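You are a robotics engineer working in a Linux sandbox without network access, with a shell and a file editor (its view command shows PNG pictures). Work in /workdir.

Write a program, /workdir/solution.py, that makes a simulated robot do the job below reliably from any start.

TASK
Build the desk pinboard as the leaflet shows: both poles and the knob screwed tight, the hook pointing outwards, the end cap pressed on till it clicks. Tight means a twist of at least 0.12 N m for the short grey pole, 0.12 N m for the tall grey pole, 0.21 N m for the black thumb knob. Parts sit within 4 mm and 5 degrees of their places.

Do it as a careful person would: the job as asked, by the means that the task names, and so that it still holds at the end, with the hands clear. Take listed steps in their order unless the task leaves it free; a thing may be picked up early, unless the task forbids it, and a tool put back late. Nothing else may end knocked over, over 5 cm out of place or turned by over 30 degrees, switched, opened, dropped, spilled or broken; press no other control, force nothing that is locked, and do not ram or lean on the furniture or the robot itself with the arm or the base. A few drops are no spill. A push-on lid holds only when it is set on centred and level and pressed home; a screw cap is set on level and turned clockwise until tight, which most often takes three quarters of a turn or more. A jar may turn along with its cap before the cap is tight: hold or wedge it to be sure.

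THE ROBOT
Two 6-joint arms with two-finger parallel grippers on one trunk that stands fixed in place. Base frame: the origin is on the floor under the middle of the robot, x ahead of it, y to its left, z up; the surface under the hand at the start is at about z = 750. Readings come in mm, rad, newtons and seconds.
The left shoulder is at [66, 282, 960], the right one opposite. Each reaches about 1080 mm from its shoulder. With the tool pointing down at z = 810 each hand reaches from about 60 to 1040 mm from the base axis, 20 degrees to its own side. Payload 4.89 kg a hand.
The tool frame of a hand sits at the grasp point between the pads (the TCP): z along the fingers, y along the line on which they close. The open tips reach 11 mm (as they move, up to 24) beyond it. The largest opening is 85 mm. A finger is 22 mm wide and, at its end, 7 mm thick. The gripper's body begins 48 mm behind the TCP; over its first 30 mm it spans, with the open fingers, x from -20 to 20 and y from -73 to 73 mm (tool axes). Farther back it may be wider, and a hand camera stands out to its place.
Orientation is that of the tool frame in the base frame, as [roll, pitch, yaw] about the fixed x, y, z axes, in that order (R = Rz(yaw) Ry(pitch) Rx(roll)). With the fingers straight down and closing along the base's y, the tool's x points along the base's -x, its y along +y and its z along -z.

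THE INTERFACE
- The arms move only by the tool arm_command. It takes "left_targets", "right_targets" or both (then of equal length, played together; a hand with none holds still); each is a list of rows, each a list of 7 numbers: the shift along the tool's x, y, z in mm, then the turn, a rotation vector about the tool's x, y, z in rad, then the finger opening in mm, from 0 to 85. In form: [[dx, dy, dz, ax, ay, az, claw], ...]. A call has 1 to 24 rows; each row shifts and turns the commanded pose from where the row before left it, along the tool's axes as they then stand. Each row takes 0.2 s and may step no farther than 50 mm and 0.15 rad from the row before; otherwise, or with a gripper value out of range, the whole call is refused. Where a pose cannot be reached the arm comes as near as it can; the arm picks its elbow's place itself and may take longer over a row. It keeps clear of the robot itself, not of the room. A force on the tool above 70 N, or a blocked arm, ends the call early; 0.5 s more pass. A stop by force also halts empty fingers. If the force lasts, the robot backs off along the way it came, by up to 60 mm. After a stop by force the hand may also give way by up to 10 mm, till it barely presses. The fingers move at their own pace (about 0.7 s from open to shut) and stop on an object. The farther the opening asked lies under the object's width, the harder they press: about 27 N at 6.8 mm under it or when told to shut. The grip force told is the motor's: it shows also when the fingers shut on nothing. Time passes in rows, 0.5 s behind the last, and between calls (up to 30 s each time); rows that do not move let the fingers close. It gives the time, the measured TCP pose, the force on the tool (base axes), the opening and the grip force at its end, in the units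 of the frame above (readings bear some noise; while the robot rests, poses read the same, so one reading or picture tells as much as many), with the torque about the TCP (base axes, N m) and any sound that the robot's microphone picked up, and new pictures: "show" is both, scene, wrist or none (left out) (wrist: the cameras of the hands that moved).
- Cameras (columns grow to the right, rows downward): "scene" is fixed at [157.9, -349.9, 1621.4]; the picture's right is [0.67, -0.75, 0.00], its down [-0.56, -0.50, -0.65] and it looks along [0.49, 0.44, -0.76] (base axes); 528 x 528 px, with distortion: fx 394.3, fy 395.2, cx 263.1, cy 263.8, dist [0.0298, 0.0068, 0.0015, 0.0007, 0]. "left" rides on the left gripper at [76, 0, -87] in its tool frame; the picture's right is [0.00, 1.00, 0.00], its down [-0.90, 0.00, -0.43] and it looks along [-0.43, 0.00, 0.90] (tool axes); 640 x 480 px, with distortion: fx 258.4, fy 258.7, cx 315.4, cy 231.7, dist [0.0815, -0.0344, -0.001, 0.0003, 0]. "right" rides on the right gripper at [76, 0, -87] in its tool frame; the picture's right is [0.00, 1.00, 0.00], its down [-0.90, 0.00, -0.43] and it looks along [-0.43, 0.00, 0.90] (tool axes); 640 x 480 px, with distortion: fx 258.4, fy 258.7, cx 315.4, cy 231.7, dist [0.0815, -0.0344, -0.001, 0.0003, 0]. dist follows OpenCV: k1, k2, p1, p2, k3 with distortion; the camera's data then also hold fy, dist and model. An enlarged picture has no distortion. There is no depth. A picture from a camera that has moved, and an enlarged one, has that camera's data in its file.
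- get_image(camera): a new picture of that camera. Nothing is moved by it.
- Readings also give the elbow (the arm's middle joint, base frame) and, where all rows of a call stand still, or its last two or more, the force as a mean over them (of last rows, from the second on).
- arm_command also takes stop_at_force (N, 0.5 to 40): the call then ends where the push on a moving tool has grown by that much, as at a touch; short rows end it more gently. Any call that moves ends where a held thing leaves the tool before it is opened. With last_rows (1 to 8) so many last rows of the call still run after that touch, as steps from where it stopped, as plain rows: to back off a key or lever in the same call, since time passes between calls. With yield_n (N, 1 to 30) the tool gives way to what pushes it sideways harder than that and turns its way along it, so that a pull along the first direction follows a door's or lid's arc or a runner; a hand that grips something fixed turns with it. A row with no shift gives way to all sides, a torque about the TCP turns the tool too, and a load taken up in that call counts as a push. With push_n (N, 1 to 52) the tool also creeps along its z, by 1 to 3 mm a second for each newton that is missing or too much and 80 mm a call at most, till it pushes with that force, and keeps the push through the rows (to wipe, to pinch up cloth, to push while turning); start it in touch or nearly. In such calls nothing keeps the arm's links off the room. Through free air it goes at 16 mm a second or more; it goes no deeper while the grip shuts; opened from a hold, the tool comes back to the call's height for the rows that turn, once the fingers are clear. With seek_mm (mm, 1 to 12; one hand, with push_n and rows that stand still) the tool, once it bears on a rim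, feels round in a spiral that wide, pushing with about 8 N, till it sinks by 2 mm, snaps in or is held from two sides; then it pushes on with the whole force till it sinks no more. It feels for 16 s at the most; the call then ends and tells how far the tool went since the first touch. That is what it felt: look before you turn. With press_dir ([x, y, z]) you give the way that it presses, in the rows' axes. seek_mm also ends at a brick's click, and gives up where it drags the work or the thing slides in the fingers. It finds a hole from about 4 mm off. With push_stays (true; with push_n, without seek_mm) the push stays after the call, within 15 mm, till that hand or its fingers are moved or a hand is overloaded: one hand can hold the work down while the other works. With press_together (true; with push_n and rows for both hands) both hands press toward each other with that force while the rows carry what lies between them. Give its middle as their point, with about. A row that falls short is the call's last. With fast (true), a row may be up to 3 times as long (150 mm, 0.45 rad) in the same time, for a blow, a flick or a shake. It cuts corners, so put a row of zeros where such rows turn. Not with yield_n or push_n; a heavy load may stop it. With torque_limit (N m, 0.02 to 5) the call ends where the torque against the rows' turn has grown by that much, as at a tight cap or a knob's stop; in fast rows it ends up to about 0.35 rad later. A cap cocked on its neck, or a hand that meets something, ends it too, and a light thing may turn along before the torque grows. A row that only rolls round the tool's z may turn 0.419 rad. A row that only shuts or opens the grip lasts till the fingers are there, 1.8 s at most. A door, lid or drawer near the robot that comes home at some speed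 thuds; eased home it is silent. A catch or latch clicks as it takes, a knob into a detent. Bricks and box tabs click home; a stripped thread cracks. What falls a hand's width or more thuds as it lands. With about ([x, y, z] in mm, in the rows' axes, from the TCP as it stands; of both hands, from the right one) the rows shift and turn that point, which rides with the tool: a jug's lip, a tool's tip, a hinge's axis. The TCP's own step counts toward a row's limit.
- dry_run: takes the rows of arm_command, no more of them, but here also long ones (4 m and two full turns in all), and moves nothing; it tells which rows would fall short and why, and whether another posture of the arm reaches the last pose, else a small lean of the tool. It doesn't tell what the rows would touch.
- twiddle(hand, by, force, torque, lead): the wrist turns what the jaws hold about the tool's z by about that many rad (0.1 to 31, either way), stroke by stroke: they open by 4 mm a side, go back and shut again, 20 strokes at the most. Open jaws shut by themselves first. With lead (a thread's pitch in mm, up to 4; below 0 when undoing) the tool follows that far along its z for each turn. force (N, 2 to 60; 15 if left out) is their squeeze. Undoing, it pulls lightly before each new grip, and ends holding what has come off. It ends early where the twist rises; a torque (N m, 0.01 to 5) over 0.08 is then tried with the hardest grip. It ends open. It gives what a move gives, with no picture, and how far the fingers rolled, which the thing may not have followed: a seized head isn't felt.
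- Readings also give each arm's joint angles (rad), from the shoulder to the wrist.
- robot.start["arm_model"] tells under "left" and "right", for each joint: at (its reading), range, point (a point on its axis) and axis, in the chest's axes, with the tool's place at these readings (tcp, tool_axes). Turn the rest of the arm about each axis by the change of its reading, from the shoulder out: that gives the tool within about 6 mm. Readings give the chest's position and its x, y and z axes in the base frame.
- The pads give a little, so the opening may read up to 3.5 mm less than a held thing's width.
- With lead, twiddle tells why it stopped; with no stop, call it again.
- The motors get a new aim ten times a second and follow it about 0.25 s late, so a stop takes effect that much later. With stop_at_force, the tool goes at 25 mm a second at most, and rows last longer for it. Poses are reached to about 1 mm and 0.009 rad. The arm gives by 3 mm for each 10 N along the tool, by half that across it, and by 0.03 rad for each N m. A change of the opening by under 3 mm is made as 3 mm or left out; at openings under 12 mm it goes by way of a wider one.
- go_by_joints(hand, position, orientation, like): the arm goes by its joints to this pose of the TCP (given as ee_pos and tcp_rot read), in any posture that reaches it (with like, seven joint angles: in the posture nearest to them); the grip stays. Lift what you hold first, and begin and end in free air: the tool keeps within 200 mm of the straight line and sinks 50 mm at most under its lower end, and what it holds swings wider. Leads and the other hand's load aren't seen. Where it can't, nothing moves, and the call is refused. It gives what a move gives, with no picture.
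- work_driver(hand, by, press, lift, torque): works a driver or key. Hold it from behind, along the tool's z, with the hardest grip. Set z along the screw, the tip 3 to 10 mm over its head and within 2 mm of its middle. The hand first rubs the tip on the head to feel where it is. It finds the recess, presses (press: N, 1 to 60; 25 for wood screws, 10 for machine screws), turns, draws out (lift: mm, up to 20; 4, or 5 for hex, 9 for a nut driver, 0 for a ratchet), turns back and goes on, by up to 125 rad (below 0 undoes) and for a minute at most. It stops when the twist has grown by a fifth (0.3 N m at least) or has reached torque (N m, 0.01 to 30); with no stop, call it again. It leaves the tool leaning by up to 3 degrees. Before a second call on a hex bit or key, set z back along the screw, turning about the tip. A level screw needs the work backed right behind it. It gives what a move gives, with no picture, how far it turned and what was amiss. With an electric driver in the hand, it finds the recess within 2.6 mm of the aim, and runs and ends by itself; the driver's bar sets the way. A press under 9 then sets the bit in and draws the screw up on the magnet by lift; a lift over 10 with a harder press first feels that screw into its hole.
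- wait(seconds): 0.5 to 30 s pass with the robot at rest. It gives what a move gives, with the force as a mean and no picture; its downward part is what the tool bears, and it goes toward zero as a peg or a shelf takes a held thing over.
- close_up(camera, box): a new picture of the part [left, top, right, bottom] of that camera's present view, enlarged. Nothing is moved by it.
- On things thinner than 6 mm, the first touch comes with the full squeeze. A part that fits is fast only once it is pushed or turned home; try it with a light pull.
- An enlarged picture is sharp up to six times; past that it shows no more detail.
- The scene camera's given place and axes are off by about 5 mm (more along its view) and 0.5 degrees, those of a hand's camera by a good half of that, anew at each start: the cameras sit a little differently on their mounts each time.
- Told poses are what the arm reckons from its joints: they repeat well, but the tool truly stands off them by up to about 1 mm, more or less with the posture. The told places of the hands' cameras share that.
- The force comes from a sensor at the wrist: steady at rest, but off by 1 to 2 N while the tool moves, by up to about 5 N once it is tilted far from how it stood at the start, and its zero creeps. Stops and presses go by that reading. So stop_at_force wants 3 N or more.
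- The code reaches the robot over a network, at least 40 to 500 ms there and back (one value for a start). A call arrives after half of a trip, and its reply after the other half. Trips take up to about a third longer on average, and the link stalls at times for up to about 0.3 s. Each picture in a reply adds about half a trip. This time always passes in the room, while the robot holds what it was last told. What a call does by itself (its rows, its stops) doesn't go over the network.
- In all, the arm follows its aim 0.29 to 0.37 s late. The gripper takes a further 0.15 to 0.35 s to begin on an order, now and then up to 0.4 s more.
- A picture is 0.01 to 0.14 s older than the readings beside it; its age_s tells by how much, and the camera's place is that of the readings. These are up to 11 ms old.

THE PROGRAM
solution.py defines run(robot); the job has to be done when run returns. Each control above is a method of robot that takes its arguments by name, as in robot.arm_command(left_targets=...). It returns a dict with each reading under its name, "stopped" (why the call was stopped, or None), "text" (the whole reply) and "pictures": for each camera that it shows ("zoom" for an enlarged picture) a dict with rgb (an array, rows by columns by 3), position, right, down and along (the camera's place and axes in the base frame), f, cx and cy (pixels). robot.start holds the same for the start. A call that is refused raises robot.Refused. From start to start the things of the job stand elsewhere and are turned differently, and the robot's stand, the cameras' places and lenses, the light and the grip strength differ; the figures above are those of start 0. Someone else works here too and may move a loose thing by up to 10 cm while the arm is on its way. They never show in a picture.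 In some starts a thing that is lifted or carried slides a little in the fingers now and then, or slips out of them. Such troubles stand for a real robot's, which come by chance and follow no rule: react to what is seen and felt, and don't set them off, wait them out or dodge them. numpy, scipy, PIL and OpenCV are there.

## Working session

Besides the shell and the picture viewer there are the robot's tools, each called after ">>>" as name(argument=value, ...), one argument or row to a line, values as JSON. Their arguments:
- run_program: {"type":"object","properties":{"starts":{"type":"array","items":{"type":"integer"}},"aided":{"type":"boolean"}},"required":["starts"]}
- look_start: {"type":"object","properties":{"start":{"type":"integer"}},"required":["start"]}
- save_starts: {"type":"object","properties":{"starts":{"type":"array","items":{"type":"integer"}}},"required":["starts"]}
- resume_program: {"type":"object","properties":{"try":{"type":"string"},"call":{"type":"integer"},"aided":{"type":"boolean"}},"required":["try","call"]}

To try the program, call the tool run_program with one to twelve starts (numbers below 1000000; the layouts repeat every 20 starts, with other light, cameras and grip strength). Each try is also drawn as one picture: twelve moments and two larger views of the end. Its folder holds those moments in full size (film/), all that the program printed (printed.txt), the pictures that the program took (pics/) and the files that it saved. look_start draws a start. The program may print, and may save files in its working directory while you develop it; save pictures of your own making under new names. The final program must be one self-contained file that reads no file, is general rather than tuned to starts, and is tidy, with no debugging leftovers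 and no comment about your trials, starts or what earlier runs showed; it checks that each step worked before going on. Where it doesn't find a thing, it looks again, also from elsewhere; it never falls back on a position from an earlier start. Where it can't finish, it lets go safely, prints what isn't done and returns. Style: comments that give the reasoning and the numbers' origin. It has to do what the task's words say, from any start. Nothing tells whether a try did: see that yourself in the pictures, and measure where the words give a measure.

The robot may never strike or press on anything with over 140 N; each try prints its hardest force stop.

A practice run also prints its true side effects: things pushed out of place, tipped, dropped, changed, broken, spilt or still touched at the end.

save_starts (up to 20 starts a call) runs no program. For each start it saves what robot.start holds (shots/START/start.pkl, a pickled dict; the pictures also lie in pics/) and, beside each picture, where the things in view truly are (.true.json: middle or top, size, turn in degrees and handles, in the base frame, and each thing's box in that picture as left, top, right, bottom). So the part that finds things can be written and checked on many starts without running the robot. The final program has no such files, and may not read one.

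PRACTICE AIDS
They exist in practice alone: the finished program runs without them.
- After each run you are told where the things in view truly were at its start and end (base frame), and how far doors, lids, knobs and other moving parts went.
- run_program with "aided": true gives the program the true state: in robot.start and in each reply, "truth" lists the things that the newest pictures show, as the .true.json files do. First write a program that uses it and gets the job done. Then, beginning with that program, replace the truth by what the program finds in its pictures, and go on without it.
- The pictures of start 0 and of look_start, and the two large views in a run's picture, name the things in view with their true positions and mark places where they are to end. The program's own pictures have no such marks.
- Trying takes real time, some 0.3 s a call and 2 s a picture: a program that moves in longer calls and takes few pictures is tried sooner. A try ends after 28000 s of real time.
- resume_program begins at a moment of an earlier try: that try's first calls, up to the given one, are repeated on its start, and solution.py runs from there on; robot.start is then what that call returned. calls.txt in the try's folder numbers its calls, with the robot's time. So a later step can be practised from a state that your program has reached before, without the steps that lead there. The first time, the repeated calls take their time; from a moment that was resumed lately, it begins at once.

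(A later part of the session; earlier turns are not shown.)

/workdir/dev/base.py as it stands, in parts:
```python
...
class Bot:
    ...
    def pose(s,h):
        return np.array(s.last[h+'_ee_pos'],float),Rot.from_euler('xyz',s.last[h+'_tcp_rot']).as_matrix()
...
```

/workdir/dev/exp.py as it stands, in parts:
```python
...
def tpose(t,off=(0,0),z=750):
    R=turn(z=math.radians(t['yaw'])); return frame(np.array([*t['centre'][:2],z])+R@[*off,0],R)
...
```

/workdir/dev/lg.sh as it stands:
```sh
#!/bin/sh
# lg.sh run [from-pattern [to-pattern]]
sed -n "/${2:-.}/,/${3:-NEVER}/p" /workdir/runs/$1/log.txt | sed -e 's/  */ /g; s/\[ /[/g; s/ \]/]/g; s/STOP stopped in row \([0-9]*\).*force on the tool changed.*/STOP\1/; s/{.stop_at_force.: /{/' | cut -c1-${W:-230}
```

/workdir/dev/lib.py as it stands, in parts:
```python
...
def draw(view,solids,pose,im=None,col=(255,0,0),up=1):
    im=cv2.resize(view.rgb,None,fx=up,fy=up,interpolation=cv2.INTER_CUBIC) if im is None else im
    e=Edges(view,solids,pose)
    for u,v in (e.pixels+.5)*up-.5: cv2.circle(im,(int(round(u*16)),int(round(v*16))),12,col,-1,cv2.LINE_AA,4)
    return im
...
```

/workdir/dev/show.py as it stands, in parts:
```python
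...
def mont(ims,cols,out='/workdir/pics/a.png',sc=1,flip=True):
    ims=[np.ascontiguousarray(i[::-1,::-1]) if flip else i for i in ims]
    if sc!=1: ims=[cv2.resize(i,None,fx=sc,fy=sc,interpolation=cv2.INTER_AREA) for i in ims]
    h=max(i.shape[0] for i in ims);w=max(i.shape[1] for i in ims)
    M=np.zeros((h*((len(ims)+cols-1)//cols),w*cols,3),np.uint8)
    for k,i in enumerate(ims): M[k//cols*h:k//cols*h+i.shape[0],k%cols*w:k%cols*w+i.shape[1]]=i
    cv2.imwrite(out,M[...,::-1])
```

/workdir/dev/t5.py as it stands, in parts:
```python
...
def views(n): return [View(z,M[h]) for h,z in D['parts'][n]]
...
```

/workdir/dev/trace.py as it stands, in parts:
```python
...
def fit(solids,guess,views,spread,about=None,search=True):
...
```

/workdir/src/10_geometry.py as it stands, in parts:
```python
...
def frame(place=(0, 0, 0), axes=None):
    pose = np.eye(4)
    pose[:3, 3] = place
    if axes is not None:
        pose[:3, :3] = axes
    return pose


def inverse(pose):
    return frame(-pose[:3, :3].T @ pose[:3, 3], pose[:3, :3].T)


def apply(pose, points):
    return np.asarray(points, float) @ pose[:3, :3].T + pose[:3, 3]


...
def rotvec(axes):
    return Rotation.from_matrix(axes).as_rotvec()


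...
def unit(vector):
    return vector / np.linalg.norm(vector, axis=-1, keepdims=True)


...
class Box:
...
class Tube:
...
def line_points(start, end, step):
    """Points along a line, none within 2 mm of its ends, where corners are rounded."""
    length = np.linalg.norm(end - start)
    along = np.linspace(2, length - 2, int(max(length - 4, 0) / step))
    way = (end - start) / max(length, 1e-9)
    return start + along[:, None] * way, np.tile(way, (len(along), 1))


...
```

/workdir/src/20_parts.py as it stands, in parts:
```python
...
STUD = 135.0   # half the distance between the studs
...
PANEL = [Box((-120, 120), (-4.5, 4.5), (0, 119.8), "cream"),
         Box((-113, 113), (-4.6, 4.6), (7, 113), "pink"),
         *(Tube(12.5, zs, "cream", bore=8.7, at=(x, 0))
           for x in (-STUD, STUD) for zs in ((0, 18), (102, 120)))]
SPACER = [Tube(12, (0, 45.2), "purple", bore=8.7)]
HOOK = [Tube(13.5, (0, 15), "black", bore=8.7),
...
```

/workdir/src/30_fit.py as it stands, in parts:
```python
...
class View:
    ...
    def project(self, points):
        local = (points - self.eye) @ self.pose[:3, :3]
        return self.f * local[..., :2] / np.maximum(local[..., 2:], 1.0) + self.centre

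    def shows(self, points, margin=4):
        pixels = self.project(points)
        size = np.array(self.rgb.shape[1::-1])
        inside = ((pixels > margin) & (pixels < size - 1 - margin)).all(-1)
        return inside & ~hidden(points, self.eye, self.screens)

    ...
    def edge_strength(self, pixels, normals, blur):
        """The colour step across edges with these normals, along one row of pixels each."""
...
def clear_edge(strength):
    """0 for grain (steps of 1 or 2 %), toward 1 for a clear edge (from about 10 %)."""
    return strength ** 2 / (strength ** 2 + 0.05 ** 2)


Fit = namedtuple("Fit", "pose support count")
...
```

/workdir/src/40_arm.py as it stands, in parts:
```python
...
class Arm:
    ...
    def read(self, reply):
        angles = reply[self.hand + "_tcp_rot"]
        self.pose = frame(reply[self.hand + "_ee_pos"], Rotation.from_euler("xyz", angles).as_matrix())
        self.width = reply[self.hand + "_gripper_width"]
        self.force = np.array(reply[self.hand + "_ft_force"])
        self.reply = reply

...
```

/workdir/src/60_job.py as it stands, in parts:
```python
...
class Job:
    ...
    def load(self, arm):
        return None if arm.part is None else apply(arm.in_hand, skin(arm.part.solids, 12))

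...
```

View /workdir/pics/a.png

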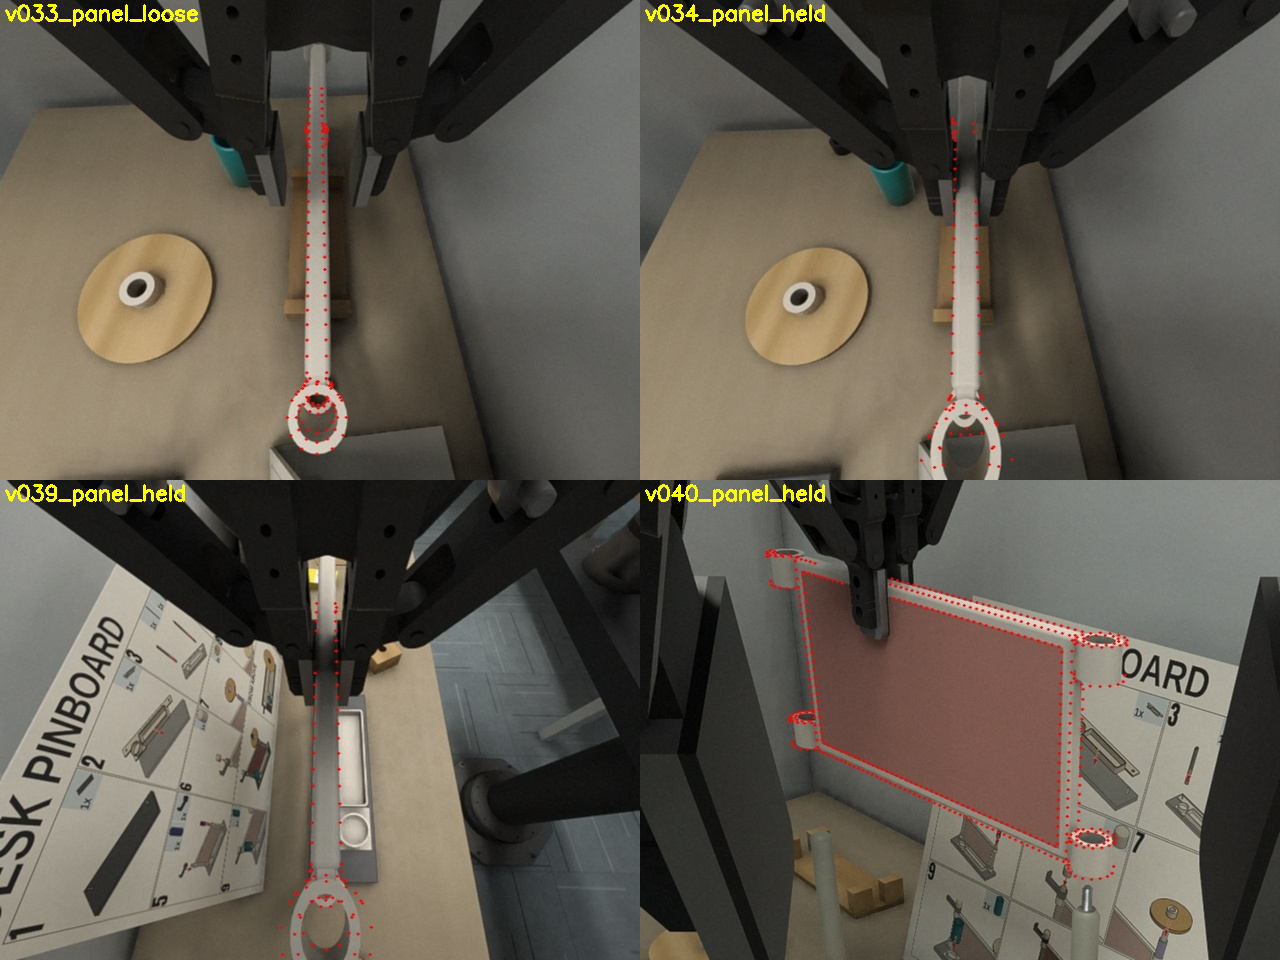

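```bash
cd /workdir && cat dev/t5.py dev/lib.py dev/show.py dev/t6.py; cd dev; python3 -c "
exec(open('t5.py').read())
D=pickle.load(open('/workdir/runs/007_start9/data.pkl','rb'))
print(type(D), D.keys() if isinstance(D,dict) else len(D))
"
```

```text
from lib import *
D=pickle.load(open('../runs/007_start9/data.pkl','rb')); T=D['truth']; M={}
for h in('left','right'): M[h],Q,e=calibrate(LEDGE,tpose(T['pen ledge'],(0,26)),[View(z,np.eye(4)) for z,_ in D['cal'][h]],np.eye(4))
def views(n): return [View(z,M[h]) for h,z in D['parts'][n]]
if __name__=='__main__':
  PANEL = [Box((-120, 120), (-4.5, 4.5), (0, 119.8), "cream"),
         *(Tube(12.5, zs, "cream", bore=8.7, at=(x, 0))
           for x in (-STUD, STUD) for zs in ((0, 18), (102, 120)))]
  vs=views('pink felt panel'); f=fit(PANEL,tpose(T['pink felt panel'],z=756),vs,(3,3,2,.02,.02,.02)); print(f)
  ims=[draw(v,PANEL,f.pose) for v in vs]
  pv=views('tall grey pole'); g=fit(TALL_POLE,tpose(T['tall grey pole'],z=756),pv,(3,3,2,.02,.02,0)); print(g)
  ims+=[draw(v,TALL_POLE,g.pose) for v in pv[1:]]
  mont(ims,3)
import glob,pickle,sys
for f in sorted(glob.glob('/workdir/src/*.py')): exec(compile(open(f).read(),f,'exec'))
from show import mont
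np.set_printoptions(precision=2,suppress=True,linewidth=170)
def draw(view,solids,pose,im=None,col=(255,0,0),up=1):
    im=cv2.resize(view.rgb,None,fx=up,fy=up,interpolation=cv2.INTER_CUBIC) if im is None else im
    e=Edges(view,solids,pose)
    for u,v in (e.pixels+.5)*up-.5: cv2.circle(im,(int(round(u*16)),int(round(v*16))),12,col,-1,cv2.LINE_AA,4)
    return im
def tpose(t,off=(0,0),z=750):
    R=turn(z=math.radians(t['yaw'])); return frame(np.array([*t['centre'][:2],z])+R@[*off,0],R)
import numpy as np,cv2
def mont(ims,cols,out='/workdir/pics/a.png',sc=1,flip=True):
    ims=[np.ascontiguousarray(i[::-1,::-1]) if flip else i for i in ims]
    if sc!=1: ims=[cv2.resize(i,None,fx=sc,fy=sc,interpolation=cv2.INTER_AREA) for i in ims]
    h=max(i.shape[0] for i in ims);w=max(i.shape[1] for i in ims)
    M=np.zeros((h*((len(ims)+cols-1)//cols),w*cols,3),np.uint8)
    for k,i in enumerate(ims): M[k//cols*h:k//cols*h+i.shape[0],k%cols*w:k%cols*w+i.shape[1]]=i
    cv2.imwrite(out,M[...,::-1])
from t5 import *
P0=[Box((-120, 120), (-4.5, 4.5), (0, 119.8), "cream"),*(Tube(12.5, zs, "cream", bore=8.7, at=(x, 0)) for x in (-STUD, STUD) for zs in ((0, 18), (102, 120)))]
vs=views('pink felt panel'); f=fit(P0,tpose(T['pink felt panel'],z=756),vs[:3],(3,3,2,.02,.02,.02))
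def off(S,sel,vs,pose):
    out=[]
    for v in vs:
        e=Edges(v,S,pose); k=sel(e.local)
        if k.sum()<5: continue
        o,w=e.match(3*e.scale); out.append((k.sum(),np.median(o[k]/e.scale).round(2),w[k].mean().round(2)))
    return out
for hx in (111,112,113,114,115):
    S=[Box((-hx,hx),(-4.6,4.6),(120-hx,hx))]
    print(hx,fit(S,f.pose,vs[:3],(0,0,1e-3,0,0,0),search=False).support)
pv=views('tall grey pole'); 
for r in (7.8,7.9,8,8.1):
  for rs in (2.7,2.85,3):
    S=[Tube(r,(32,184.5)),Tube(rs,(187.5,201))]
    print(r,rs,fit(S,tpose(T['tall grey pole'],z=756),pv[:2],(3,3,2,.02,.02,0)).support)
Fit(pose=array([[ -0.16,   0.99,  -0.  , 816.96],
       [ -0.99,  -0.16,  -0.  , 331.15],
       [ -0.  ,  -0.  ,   1.  , 756.3 ],
       [  0.  ,   0.  ,   0.  ,   1.  ]]), support=0.5984561072196716, count=2013)
Fit(pose=array([[  -0.05,    1.  ,   -0.  ,  698.66],
       [  -1.  ,   -0.05,    0.  , -354.56],
       [   0.  ,    0.  ,    1.  ,  756.13],
       [   0.  ,    0.  ,    0.  ,    1.  ]]), support=0.7286129514928559, count=1056)
<class 'dict'> dict_keys(['cal', 'parts', 'fingers', 'truth'])
```

```bash
cd /workdir/dev && cat > ld.py <<'EOF'
from lib import *
def unser(L):
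    out=[]
    for n,d in L:
        o=object.__new__(globals()[n]); o.__dict__.update(d); out.append(o)
    return out
def load(run,n):
    f=glob.glob(f'/workdir/runs/{run}/f{n:03d}_*.pkl')[0]; d=pickle.load(open(f,'rb'))
    vs=[]
    for v in d['views']:
        o=object.__new__(View); o.rgb=cv2.imdecode(v['png'],-1); o.f=v['f']; o.centre=v['centre']; o.told=v['told']; o.pose=v['pose']; o.screens=[(p,unser(s)) for p,s in v['screens']]; o._slopes={}
        vs.append(o)
    d['views']=vs; d['solids']=unser(d['solids']); d['fit']=Fit(*d['fit']); return d
def ps(P): return f"{P[:3,3]} r{np.degrees(rotvec(P[:3,:3]))}"
EOF
python3 -c "
from t5 import *
vs=views('pink felt panel'); print(len(vs),[v.eye for v in vs],[round(v.f) for v in vs])
mont([v.rgb for v in vs],3,sc=0.9)
"
```

```text
4 [array([ 725.73,  327.65, 1138.23]), array([ 725.83,  327.65, 1138.23]), array([ 547.  ,  327.71, 1066.43]), array([ 546.9 ,  327.71, 1066.43])] [1191, 1157, 1340, 1241]
```

View /workdir/pics/a.png

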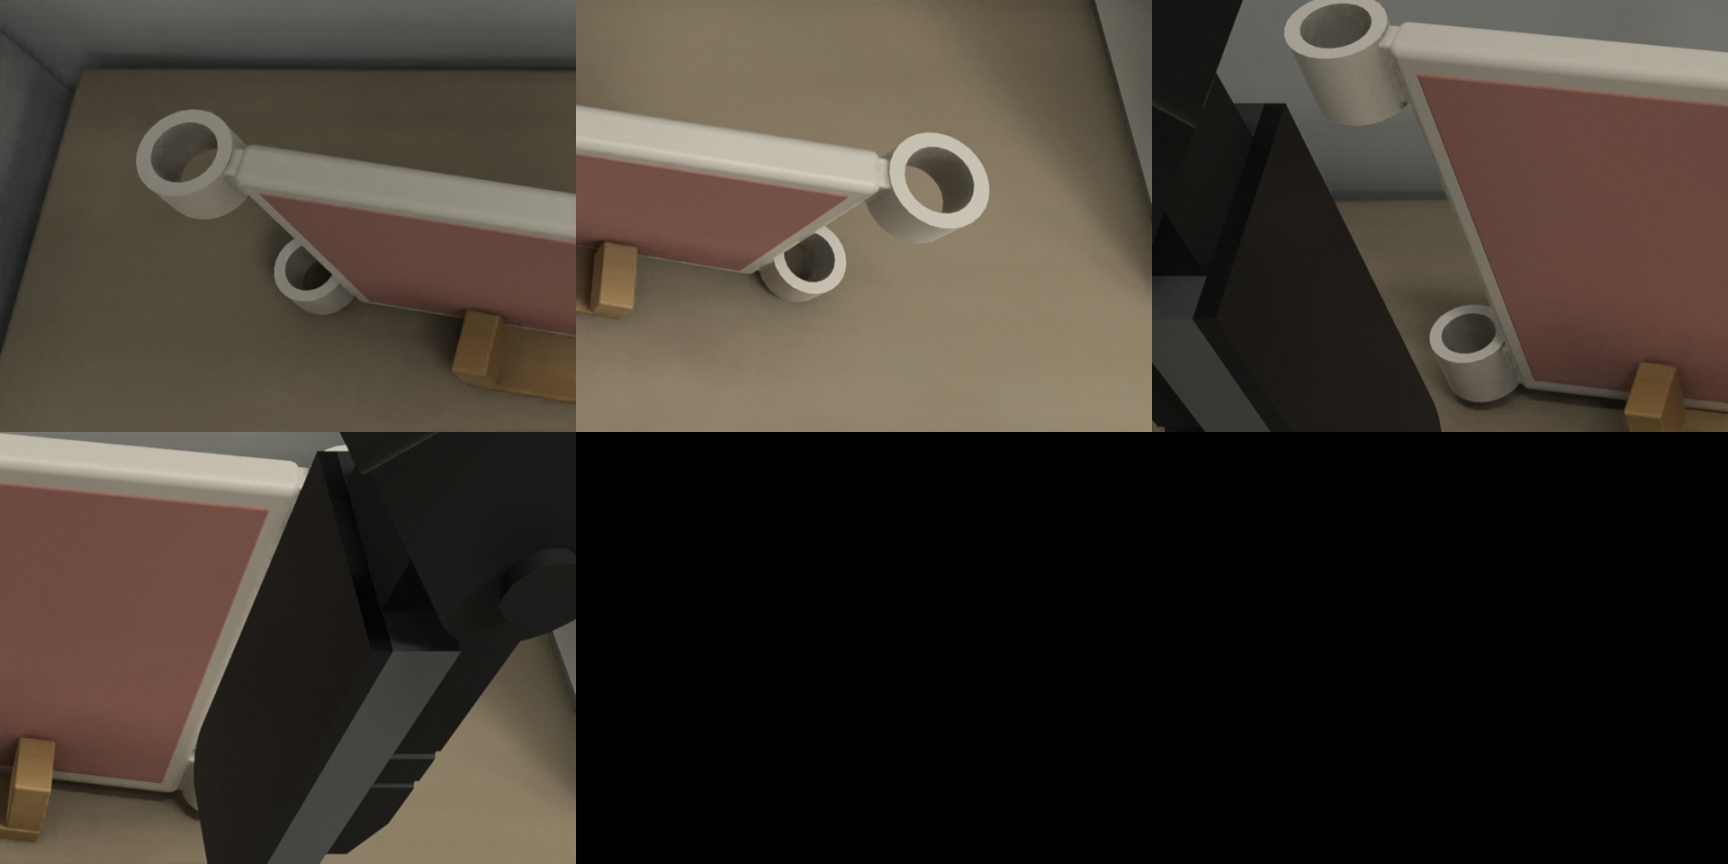

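```bash
cd /workdir/dev && cat > t7.py <<'EOF'
from t5 import *
from ld import ps
vs=views('pink felt panel')
def rings(R=12.5,b=8.7,h=18,H=120,X=135): return [Tube(R, zs, "cream", bore=b, at=(x, 0)) for x in (-X, X) for zs in ((0, h), (H-h, H))]
blk=Box((-120,120),(-4.5,4.5),(0,120),edges=False)
P=tpose(T['pink felt panel'],z=756)
def sc(S):
    f=fit(S+[blk],P,vs,(3,3,2,.02,.02,.02)); return f
for k,vals in dict(R=(12.2,12.5,12.8),b=(8.3,8.5,8.7,8.9),h=(17,18,19,20),H=(119,120,121)).items():
    for v in vals:
        f=sc(rings(**{k:v})); print(k,v,round(f.support,3),ps(f.pose))
f=sc(rings())
# back-project clicked-free: edge profile of the felt on plane y=const from two view points
ims=[draw(v,rings()+[Box((-120,120),(-4.5,4.5),(0,120)),Box((-113,113),(-4.6,4.6),(7,113))],f.pose,up=1.5) for v in vs[:3]]
mont(ims,2)
EOF
python3 t7.py
```

```text
R 12.2 0.657 [816.83 331.37 756.25] r[  0.07   0.05 -98.94]
R 12.5 0.703 [817.05 331.36 756.22] r[  0.12  -0.   -98.93]
R 12.8 0.612 [817.29 331.29 756.16] r[  0.19  -0.02 -98.94]
b 8.3 0.659 [817.   331.32 756.32] r[  0.11   0.01 -98.92]
b 8.5 0.697 [817.02 331.35 756.27] r[  0.12   0.01 -98.93]
b 8.7 0.703 [817.05 331.36 756.22] r[  0.12  -0.   -98.93]
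b 8.9 0.674 [817.07 331.34 756.21] r[  0.11  -0.01 -98.94]
h 17 0.603 [817.31 331.39 756.26] r[  0.31  -0.06 -98.9 ]
h 18 0.703 [817.05 331.36 756.22] r[  0.12  -0.   -98.93]
h 19 0.595 [816.87 331.36 756.21] r[ -0.01   0.06 -98.94]
h 20 0.482 [816.94 331.39 756.23] r[  0.06   0.04 -98.93]
H 119 0.63 [816.69 331.39 757.09] r[ -0.11   0.11 -98.96]
H 120 0.703 [817.05 331.36 756.22] r[  0.12  -0.   -98.93]
H 121 0.662 [817.48 331.37 755.3 ] r[  0.4   -0.13 -98.89]
```

View /workdir/pics/a.png

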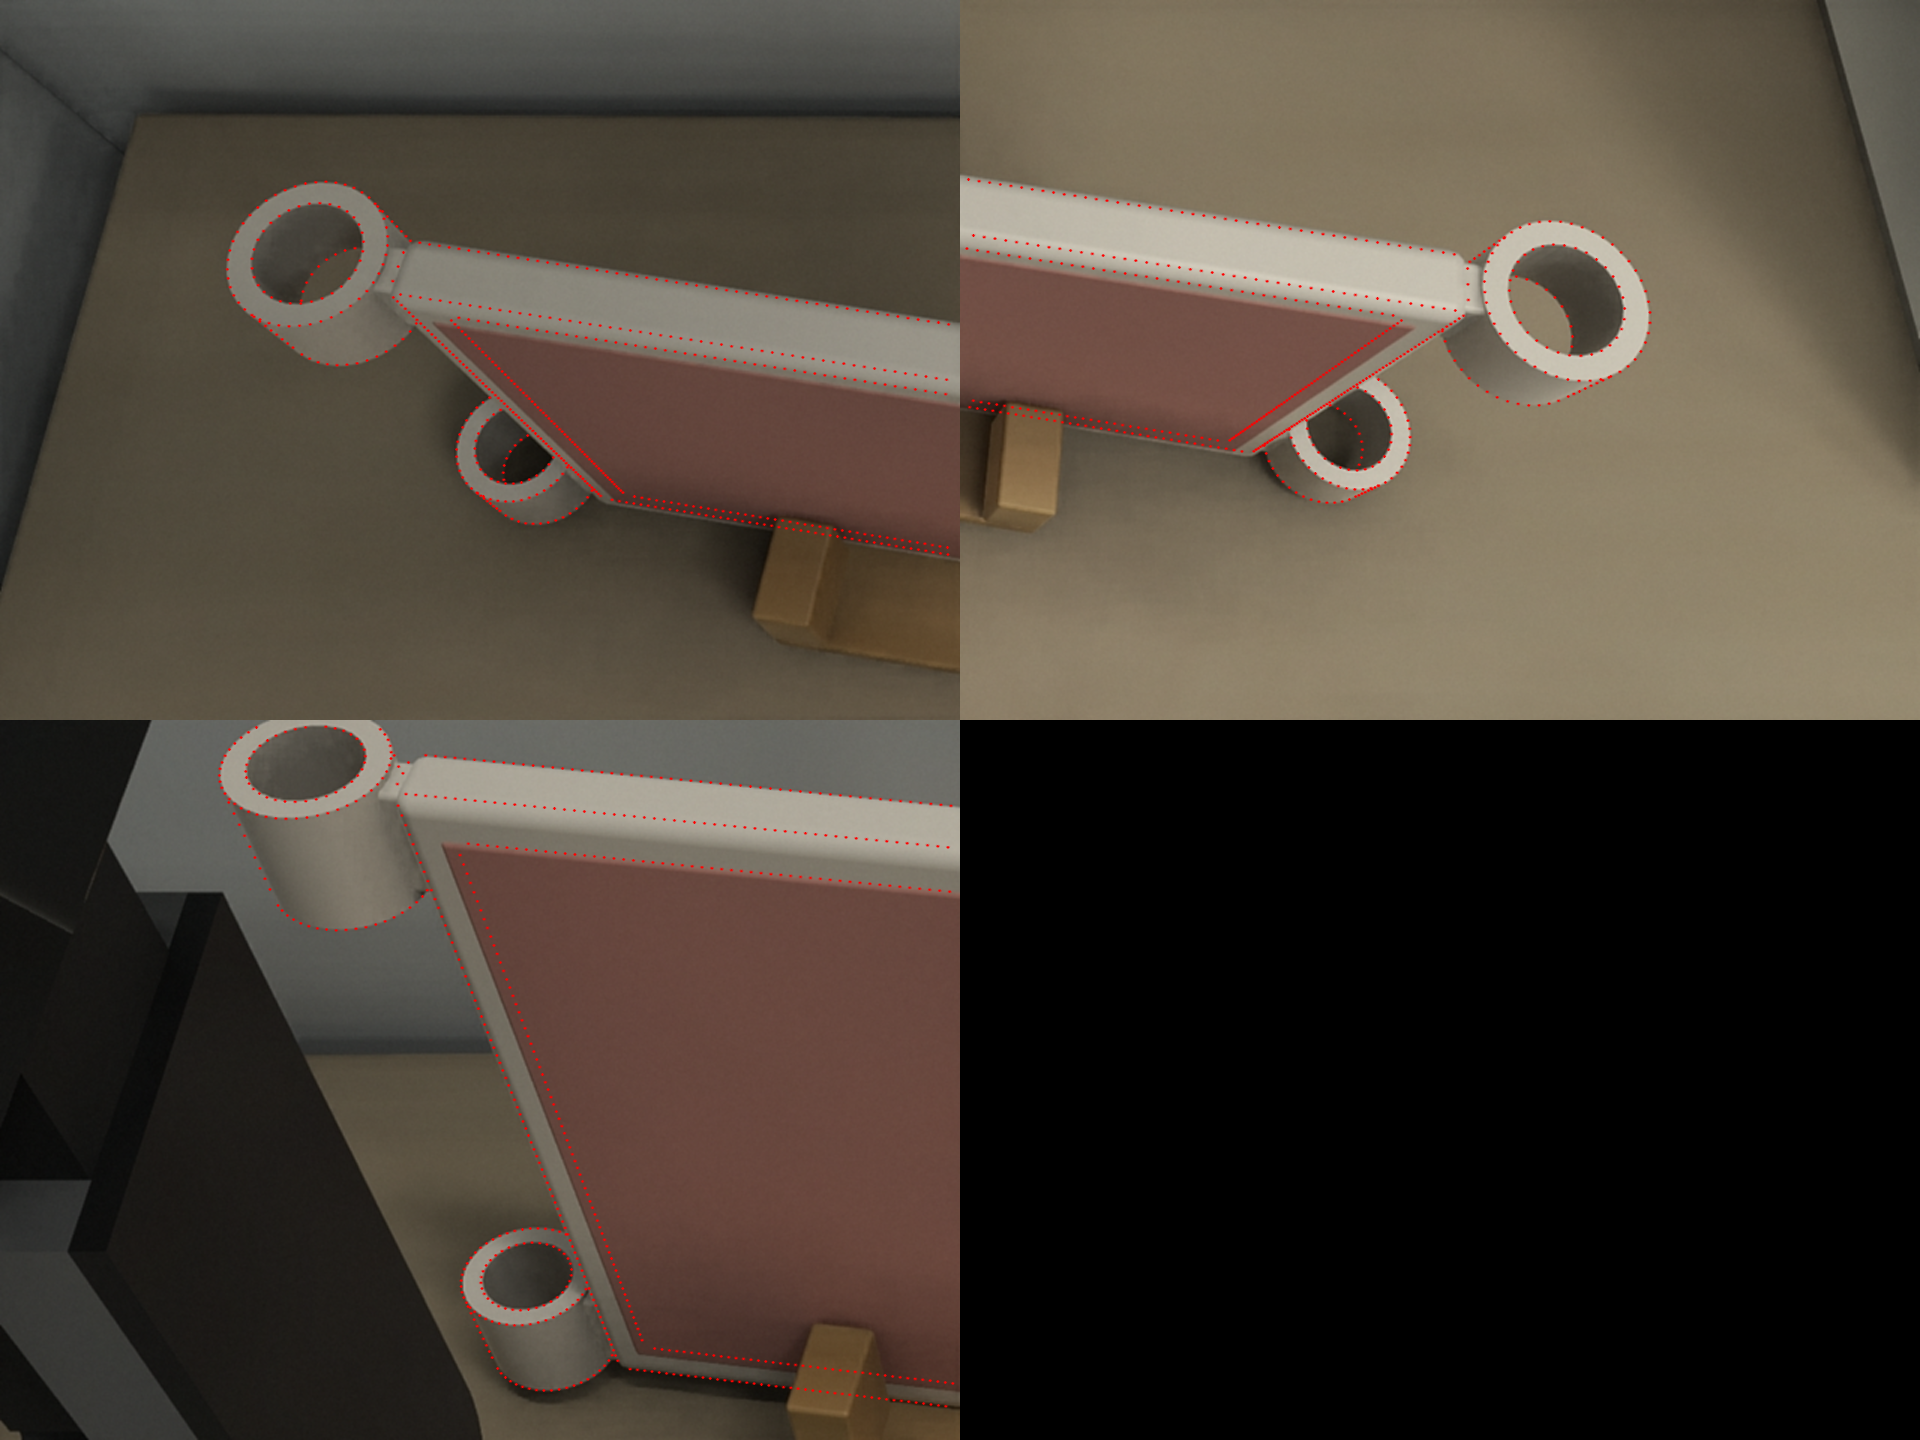

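```bash
cd /workdir/dev && cat > t7.py <<'EOF'
from t5 import *
from ld import ps
vs=views('pink felt panel')
def rings(R=12.5,b=8.6,h=18,H=120,X=135): return [Tube(R, zs, "cream", bore=b, at=(x, 0)) for x in (-X, X) for zs in ((0, h), (H-h, H))]
blk=Box((-120,120),(-5,5),(0,120),edges=False)
P=fit(rings()+[blk],tpose(T['pink felt panel'],z=756),vs,(3,3,2,.02,.02,.02)).pose
def line(a,b):
    p,w=line_points(np.array(a,float),np.array(b,float),2); s=[]
    for v in vs:
        q=apply(P,p); k=v.shows(q)
        if k.sum()<5: continue
        px=v.project(q[k]); d=v.project(apply(P,(p+.1*w)[k]))-px; n=unit(d[:,::-1]*[1,-1])
        s.append(clear_edge(v.edge_strength(px[:,None],n,1.2)).mean())
    return np.mean(s)
ys=np.arange(4,7.6,.25)
print('      ',ys)
for name,f,vals in (('feltside',lambda y,t:line((t,-y,10),(t,-y,110))+line((-t,-y,10),(-t,-y,110)),np.arange(113,121.1,.5)),
   ('felttop',lambda y,t:line((-110,-y,t),(110,-y,t)),np.arange(113,118.1,.5)),('feltbot',lambda y,t:line((-110,-y,t),(110,-y,t)),np.arange(-1,8.1,1)),
   ('backtop',lambda y,t:line((-110,y,t),(110,y,t)),np.arange(118,120.6,.5))):
    print(name)
    for t in vals: print(t,np.array([f(y,t) for y in ys]))
EOF
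python3 t7.py
```

```text
       [4.   4.25 4.5  4.75 5.   5.25 5.5  5.75 6.   6.25 6.5  6.75 7.   7.25 7.5 ]
feltside
113.0 [0.03 0.03 0.02 0.02 0.02 0.02 0.02 0.03 0.04 0.16 0.7  1.05 1.19 1.29 1.37]
113.5 [0.03 0.03 0.03 0.03 0.03 0.04 0.07 0.14 0.49 1.04 1.29 1.4  1.46 1.47 1.42]
114.0 [0.03 0.04 0.06 0.09 0.14 0.21 0.45 1.   1.45 1.65 1.76 1.82 1.83 1.73 1.31]
114.5 [0.2  0.32 0.47 0.63 0.85 1.25 1.63 1.87 1.93 1.94 1.93 1.85 1.55 0.95 0.6 ]
115.0 [0.8  0.9  1.   1.25 1.49 1.77 1.92 1.94 1.91 1.81 1.49 0.97 0.58 0.51 0.66]
115.5 [1.01 1.18 1.4  1.57 1.8  1.87 1.8  1.58 1.31 0.98 0.64 0.32 0.27 0.4  0.55]
116.0 [1.3  1.36 1.46 1.5  1.31 1.15 1.02 0.77 0.5  0.26 0.05 0.11 0.33 0.53 0.62]
116.5 [0.86 0.85 0.93 0.95 0.92 0.78 0.54 0.42 0.18 0.04 0.16 0.43 0.62 0.76 0.96]
117.0 [0.79 0.91 0.91 0.83 0.61 0.48 0.38 0.12 0.07 0.3  0.65 0.86 1.05 1.22 1.28]
117.5 [0.89 0.85 0.67 0.5  0.46 0.35 0.13 0.26 0.63 0.92 1.08 1.19 1.29 1.28 1.23]
118.0 [0.73 0.54 0.5  0.52 0.44 0.36 0.57 0.88 1.07 1.18 1.33 1.36 1.3  1.22 1.02]
118.5 [0.59 0.7  0.78 0.67 0.63 0.84 1.08 1.24 1.35 1.4  1.33 1.21 1.1  0.93 0.71]
119.0 [1.02 1.   0.81 0.82 0.98 1.16 1.23 1.3  1.25 1.2  1.13 0.99 0.74 0.5  0.32]
119.5 [1.   0.81 0.82 0.91 1.01 1.09 1.12 1.12 1.1  1.07 0.98 0.79 0.63 0.56 0.56]
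120.0 [0.62 0.63 0.84 1.17 1.35 1.39 1.38 1.3  1.16 1.04 0.8  0.65 0.6  0.6  0.59]
120.5 [0.98 1.21 1.42 1.44 1.42 1.33 1.21 1.13 0.98 0.76 0.62 0.59 0.58 0.58 0.59]
121.0 [1.31 1.39 1.37 1.32 1.25 1.16 1.06 0.89 0.71 0.6  0.57 0.55 0.52 0.45 0.35]
felttop
113.0 [0.68 0.8  0.85 0.86 0.8  0.76 0.87 0.94 0.96 0.94 0.87 0.64 0.23 0.01 0.01]
113.5 [0.4  0.5  0.63 0.75 0.78 0.72 0.76 0.89 0.94 0.96 0.96 0.94 0.82 0.41 0.12]
114.0 [0.35 0.41 0.45 0.48 0.54 0.61 0.62 0.75 0.87 0.93 0.95 0.96 0.93 0.76 0.48]
114.5 [0.31 0.37 0.42 0.45 0.45 0.43 0.38 0.44 0.67 0.82 0.89 0.92 0.93 0.89 0.62]
115.0 [0.28 0.33 0.39 0.44 0.45 0.45 0.4  0.3  0.35 0.5  0.66 0.79 0.86 0.88 0.79]
115.5 [0.45 0.35 0.36 0.41 0.44 0.45 0.44 0.37 0.29 0.38 0.46 0.5  0.59 0.71 0.78]
116.0 [0.65 0.66 0.62 0.53 0.46 0.45 0.45 0.42 0.32 0.31 0.42 0.47 0.48 0.49 0.52]
116.5 [0.64 0.68 0.72 0.76 0.77 0.71 0.56 0.46 0.39 0.29 0.35 0.44 0.48 0.49 0.48]
117.0 [0.6  0.63 0.68 0.73 0.8  0.85 0.86 0.81 0.65 0.42 0.3  0.39 0.46 0.48 0.49]
117.5 [0.54 0.58 0.62 0.67 0.74 0.81 0.87 0.89 0.88 0.81 0.63 0.49 0.47 0.48 0.48]
118.0 [0.51 0.53 0.56 0.6  0.66 0.74 0.82 0.87 0.89 0.88 0.82 0.71 0.75 0.73 0.59]
feltbot
-1.0 [0.52 0.59 0.52 0.48 0.44 0.53 0.55 0.5  0.38 0.26 0.28 0.31 0.34 0.37 0.38]
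0.0 [0.46 0.55 0.63 0.63 0.59 0.47 0.43 0.56 0.53 0.4  0.28 0.27 0.26 0.26 0.28]
1.0 [0.43 0.45 0.57 0.64 0.65 0.59 0.48 0.62 0.63 0.39 0.38 0.31 0.32 0.3  0.28]
2.0 [0.27 0.31 0.4  0.56 0.63 0.65 0.58 0.55 0.64 0.62 0.58 0.43 0.29 0.28 0.33]
3.0 [0.38 0.17 0.14 0.25 0.43 0.56 0.61 0.56 0.55 0.65 0.64 0.57 0.41 0.36 0.38]
4.0 [0.54 0.5  0.45 0.37 0.27 0.29 0.39 0.46 0.45 0.53 0.64 0.64 0.56 0.42 0.38]
5.0 [0.45 0.51 0.49 0.46 0.45 0.52 0.58 0.5  0.34 0.26 0.37 0.51 0.57 0.51 0.4 ]
6.0 [0.31 0.28 0.25 0.31 0.41 0.44 0.53 0.63 0.66 0.62 0.45 0.34 0.35 0.38 0.35]
7.0 [0.28 0.26 0.26 0.25 0.22 0.18 0.21 0.45 0.61 0.67 0.63 0.54 0.61 0.6  0.43]
8.0 [0.28 0.27 0.26 0.24 0.21 0.18 0.16 0.18 0.27 0.36 0.51 0.57 0.52 0.64 0.67]
backtop
118.0 [0.27 0.33 0.38 0.42 0.46 0.48 0.49 0.51 0.64 0.79 0.63 0.5  0.49 0.5  0.5 ]
118.5 [0.31 0.36 0.41 0.45 0.49 0.61 0.82 0.93 0.94 0.76 0.52 0.5  0.49 0.45 0.27]
119.0 [0.35 0.41 0.53 0.77 0.92 0.97 0.98 0.96 0.85 0.54 0.46 0.31 0.07 0.01 0.01]
119.5 [0.65 0.85 0.94 0.97 0.98 0.98 0.97 0.88 0.46 0.1  0.01 0.01 0.01 0.01 0.01]
120.0 [0.9  0.95 0.97 0.98 0.96 0.86 0.58 0.23 0.02 0.01 0.01 0.01 0.01 0.01 0.01]
120.5 [0.94 0.95 0.89 0.66 0.5  0.47 0.32 0.04 0.01 0.01 0.01 0.01 0.01 0.01 0.01]
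```

```bash
cd /workdir && python3 - <<'EOF'
import re
p='src/20_parts.py'; s=open(p).read()
a=s.index('PANEL = ['); b=s.index('SPACER =')
s=s[:a]+'''PANEL = [Box((-119, 119), (-6, 6), (0, 119.5), "cream", edges=False),   # its edges are rounded
         Box((-114.6, 114.6), (-6.05, 6.05), (6, 113.8), "pink"),
         *(Tube(12.5, zs, "cream", bore=8.6, at=(x, 0))
           for x in (-STUD, STUD) for zs in ((0, 18), (102, 120)))]
'''+s[b:]
s=s.replace('bore=8.7','bore=8.6')
open(p,'w').write(s)
EOF
cd dev; cat > t8.py <<'EOF'
from ld import *
ims=[]
for run,ns in (('013_start13',(28,33,34,39)),('013_start9',(28,33,34,39)),('013_start4',range(25,50))):
  for n in ns:
    g=glob.glob(f'../runs/{run}/f{n:03d}_panel_[lh]*.pkl')
    if not g: continue
    d=load(run,n); f=fit(PANEL,d['guess'],d['views'],d['spread'],d['about'])
    print(run,n,g[0][-10:],ps(f.pose),round(f.support,2),f.count,'| guess',ps(d['guess']))
    if run.endswith('13') and n>30: ims+=[draw(v,PANEL,f.pose) for v in d['views']]
mont(ims,2)
EOF
python3 t8.py;  W=200 ./lg.sh 013_start4 "= panel" | head -22
```

```text
013_start13 28 _loose.pkl [860.85 411.31 755.99] r[-0.08  0.22 86.23] 0.8 94 | guess [860. 411. 756.] r[ 0.  0. 86.]
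013_start13 33 _loose.pkl [861.04 411.04 756.04] r[-0.    0.25 86.17] 0.83 103 | guess [860. 411. 756.] r[ 0.  0. 86.]
013_start13 34 l_held.pkl [861.25 407.45 809.45] r[-2.23  1.61 86.24] 0.33 71 | guess [861.09 410.74 810.96] r[-0.63  0.04 86.6 ]
013_start13 39 l_held.pkl [726.5   69.01 979.52] r[  0.42  -0.98 -88.52] 0.74 473 | guess [724.26  69.64 978.91] r[  0.3    0.   -88.51]
013_start9 28 _loose.pkl [816.68 330.8  756.05] r[-0.12 -0.05 81.21] 0.78 94 | guess [817. 330. 756.] r[ 0.  0. 81.]
013_start9 33 _loose.pkl [816.5  330.78 756.1 ] r[-0.13 -0.02 81.27] 0.79 93 | guess [817. 330. 756.] r[ 0.  0. 81.]
013_start9 34 l_held.pkl [821.97 329.02 810.73] r[-1.65 -0.59 78.78] 0.48 52 | guess [820.93 328.06 811.24] r[-2.04 -0.35 80.79]
013_start9 39 l_held.pkl [685.33  46.57 980.74] r[  0.14  -1.25 -88.57] 0.69 382 | guess [683.13  47.39 980.06] r[  0.43  -0.07 -88.52]
013_start4 31 _loose.pkl [931.25 428.41 756.21] r[ 0.03 -0.03 84.33] 0.81 105 | guess [932. 429. 756.] r[ 0.  0. 84.]
013_start4 32 l_held.pkl [933.11 426.2  809.62] r[ 0.31 -0.81 83.52] 0.31 43 | guess [932.59 428.23 810.35] r[-0.27 -0.16 84.75]
013_start4 37 l_held.pkl [788.85 140.19 981.18] r[  0.49  -0.11 -86.5 ] 0.66 402 | guess [788.97 141.85 980.32] r[  0.32  -0.4  -86.97]
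===== panel
 choose panel: left Hold(x=-38, y=0, floor=90, width=9, heading=0) lean 0 roll -1.34 (0.3s)
 [left n20 {} miss2.9] t428 p[929.2 390.7 927.8] F[0.1 0.4 0.] T[-0.05 0.01 0.02] w30.8 
 fit v31 panel_loose [930.94 428.49 756.21] r[-0.18 -0.26 84.64] sup 0.56 n226 shift [-1.06 -0.51 0.21] r[0.03 -0.29 0.64]
 [shut] t436 p[927. 390.6 871.] F[0.2 0. 1.4] T[-0.19 0.06 0.03] w9.2 
 fit v32 panel_held [932.39 427.32 808.96] r[0.09 -0.23 83.28] sup 0.54 n122 shift [1.43 0.7 1.56] r[-0.2 -0.25 1.48]
 fit v33 panel_see_board [788.49 142.35 750.48] r[0. 0. -86.73] sup 0.74 n423 shift [-1.14 -1.8 0.27] r[0. 0. 0.17]
 fit v35 panel_see_board [787.2 142.12 749.05] r[0. 0. -86.92] sup 0.75 n749 shift [-1.29 -0.23 -1.43] r[0. 0. -0.19]
 fit v37 panel_held [789.27 140. 980.24] r[-0.02 -0.07 -86.85] sup 0.51 n667 shift [-1.86 1. 0.09] r[0.43 0. -0.12]
 [left n87 {6} miss185.5] t460 p[786. 182.4 1066.6] F[0.8 0.4 -1.9] T[0.02 0.1 0.03] w9.2 rel [0.4 -1.11 183.46] r[-0.32 -0.34 -0.12] STOP14
 [left n77 {6} miss177.0] t464 p[787.5 182.8 1058.1] F[0.5 1.3 -1.6] T[0.11 0.04 0.06] w9.2 rel [0.09 1.24 174.96] r[0.1 -0.35 -0.12] STOP7
 [left n73 {6} miss176.5] t467 p[788.8 182.4 1057.8] F[0.2 2.7 -1.1] T[0.11 -0.03 0.07] w9.2 rel [0.33 2.18 174.58] r[0.03 -0.23 -0.41] STOP4
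 [left n73 {6} miss175.0] t470 p[787.6 183.3 1056.3] F[0.5 1.4 -1.7] T[0.13 0.09 0.02] w9.2 rel [-0.87 0.71 173.] r[-0.31 -0.12 0.11] STOP5
 [left n73 {6} miss174.5] t474 p[787. 183.3 1055.9] F[0.3 0.9 -1.1] T[-0.13 -0.05 0.08] w9.2 rel [-0.44 0.19 172.76] r[-0.37 -0.34 0.39] STOP5
 [left n72 {6} miss173.1] t477 p[788. 183.7 1054.7] F[0.3 2.8 -1.] T[0.15 0.1 -0.01] w9.2 rel [-0.55 1.13 171.64] r[-0.37 -0.46 0.28] STOP4
 [left n72 {6} miss172.1] t480 p[787.7 184.5 1053.6] F[0.2 0.4 -0.9] T[-0.12 0.01 0.03] w9.2 rel [-1.71 0.84 170.42] r[-0.43 -0.29 0.39] STOP5
 [left n71 {6} miss169.9] t484 p[788.2 185. 1051.6] F[0.4 3.5 -0.5] T[0.09 0.13 -0.01] w9.2 rel [-2.53 1.29 168.3] r[-0.43 -0.11 0.28] STOP5
 [left n71 {6} miss171.4] t487 p[789.5 184.5 1052.7] F[0. 2.7 -0.8] T[0.14 0.13 -0.04] w9.2 rel [-2.76 2.49 169.12] r[-0.42 0.29 0.16] STOP4
 [left n70 {6} miss169.1] t490 p[788.2 185.1 1051.1] F[0.3 1.9 -0.1] T[-0.1 0.03 0.03] w9.2 rel [-2.63 1.61 167.8] r[-0.31 -0.12 0.39] STOP4
 [left n70 {6} miss167.6] t493 p[788.4 185.9 1049.8] F[0.3 3.2 -0.8] T[0.03 0.09 0.] w9.2 rel [-3.18 1.77 166.58] r[-0.31 -0.23 0.28] STOP5
 [left n71 {6} miss171.8] t496 p[787.5 184.6 1053.5] F[0.5 2.7 -1.6] T[0.32 0.01 0.07] w9.2 rel [-3.32 0.54 169.8] r[-0.48 0.46 0.39] STOP3
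 [left n71 {6} miss170.5] t499 p[788.3 184.4 1052.3] F[0.4 4.4 -1.5] T[0.3 0.1 0.02] w8.8 rel [-3.08 1.02 168.61] r[-0.6 0.46 0.28] STOP4
```

View /workdir/pics/a.png

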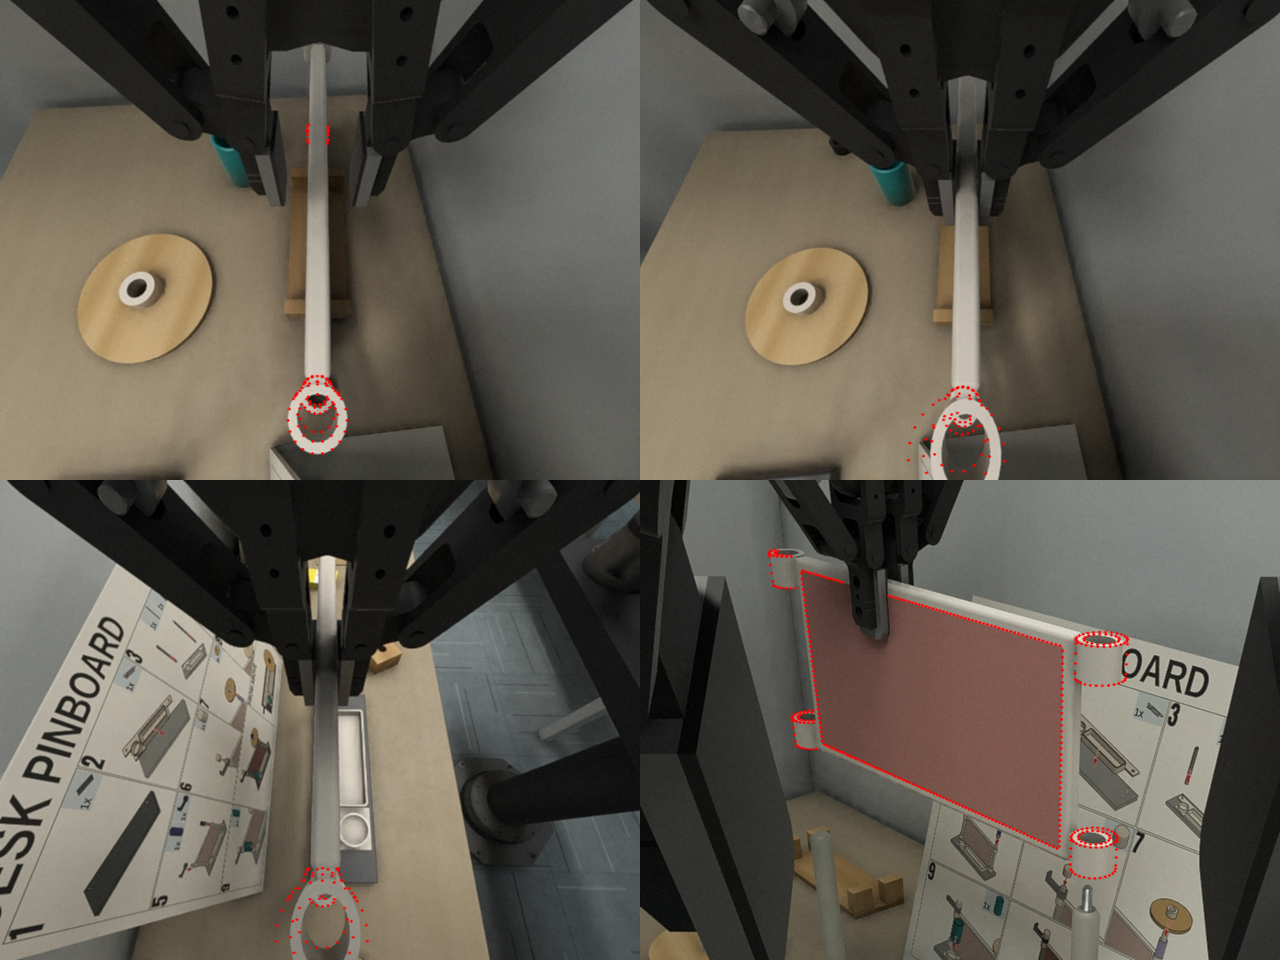

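```bash
cd /workdir && python3 - <<'EOF'
p='src/10_geometry.py'; s=open(p).read()
s=s.replace('''def inverse(pose):
    return frame(-pose[:3, :3].T @ pose[:3, 3], pose[:3, :3].T)
''','''inverse = np.linalg.inv
''')
open(p,'w').write(s)
EOF
cd dev; cat > t8.py <<'EOF'
from ld import *
ims=[]
for run,ns in (('013_start13',(34,39)),('013_start9',(34,39)),('013_start4',(32,37))):
  for n in ns:
   for w in (9.2,9.6,10):
    d=load(run,n); sq=np.diag([1,w/12,1,1]); f=fit(PANEL,d['guess']@sq,d['views'],d['spread'],d['about'])
    print(run,n,w,ps(f.pose@inverse(sq)),round(f.support,2),f.count,'| guess',ps(d['guess']))
    if run.endswith('13') and w==9.2: ims+=[draw(v,PANEL,f.pose) for v in d['views']]
mont(ims,2)
EOF
python3 t8.py
```

```text
013_start13 34 9.2 [859.94 411.33 810.72] r[-0.26  0.17 87.58] 0.7 72 | guess [861.09 410.74 810.96] r[-0.63  0.04 86.6 ]
013_start13 34 9.6 [859.93 411.05 808.84] r[-0.23  0.15 87.57] 0.7 72 | guess [861.09 410.74 810.96] r[-0.63  0.04 86.6 ]
013_start13 34 10 [860.02 410.87 807.38] r[-0.21  0.05 87.54] 0.65 70 | guess [861.09 410.74 810.96] r[-0.63  0.04 86.6 ]
013_start13 39 9.2 [724.96  69.1  979.41] r[  0.23  -0.79 -88.51] 0.86 484 | guess [724.26  69.64 978.91] r[  0.3    0.   -88.51]
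013_start13 39 9.6 [725.13  69.09 979.43] r[  0.27  -0.81 -88.5 ] 0.86 483 | guess [724.26  69.64 978.91] r[  0.3    0.   -88.51]
013_start13 39 10 [725.44  69.22 979.39] r[  0.32  -0.86 -88.47] 0.82 480 | guess [724.26  69.64 978.91] r[  0.3    0.   -88.51]
013_start9 34 9.2 [821.12 329.28 810.13] r[-1.4  -0.81 80.25] 0.83 51 | guess [820.93 328.06 811.24] r[-2.04 -0.35 80.79]
013_start9 34 9.6 [821.04 329.4  808.66] r[-1.13 -0.97 80.19] 0.81 48 | guess [820.93 328.06 811.24] r[-2.04 -0.35 80.79]
013_start9 34 10 [820.95 328.99 808.55] r[-1.2  -0.82 80.1 ] 0.62 48 | guess [820.93 328.06 811.24] r[-2.04 -0.35 80.79]
013_start9 39 9.2 [683.79  46.72 980.62] r[ -0.09  -0.98 -88.55] 0.86 383 | guess [683.13  47.39 980.06] r[  0.43  -0.07 -88.52]
013_start9 39 9.6 [684.06  46.87 980.61] r[ -0.01  -1.05 -88.53] 0.85 380 | guess [683.13  47.39 980.06] r[  0.43  -0.07 -88.52]
013_start9 39 10 [684.34  46.94 980.59] r[  0.04  -1.08 -88.54] 0.8 379 | guess [683.13  47.39 980.06] r[  0.43  -0.07 -88.52]
013_start4 32 9.2 [933.61 427.91 811.61] r[-0.42 -0.3  83.52] 0.64 60 | guess [932.59 428.23 810.35] r[-0.27 -0.16 84.75]
013_start4 32 9.6 [933.45 427.59 809.61] r[-0.31 -0.29 83.51] 0.68 59 | guess [932.59 428.23 810.35] r[-0.27 -0.16 84.75]
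013_start4 32 10 [933.29 427.34 807.87] r[-0.18 -0.29 83.49] 0.71 57 | guess [932.59 428.23 810.35] r[-0.27 -0.16 84.75]
013_start4 37 9.2 [789.03 140.04 980.3 ] r[  0.12  -0.24 -87.31] 0.81 397 | guess [788.97 141.85 980.32] r[  0.32  -0.4  -86.97]
013_start4 37 9.6 [789.31 140.19 980.25] r[  0.17  -0.29 -87.29] 0.83 396 | guess [788.97 141.85 980.32] r[  0.32  -0.4  -86.97]
013_start4 37 10 [789.58 140.19 980.27] r[  0.34  -0.44 -87.24] 0.78 397 | guess [788.97 141.85 980.32] r[  0.32  -0.4  -86.97]
```

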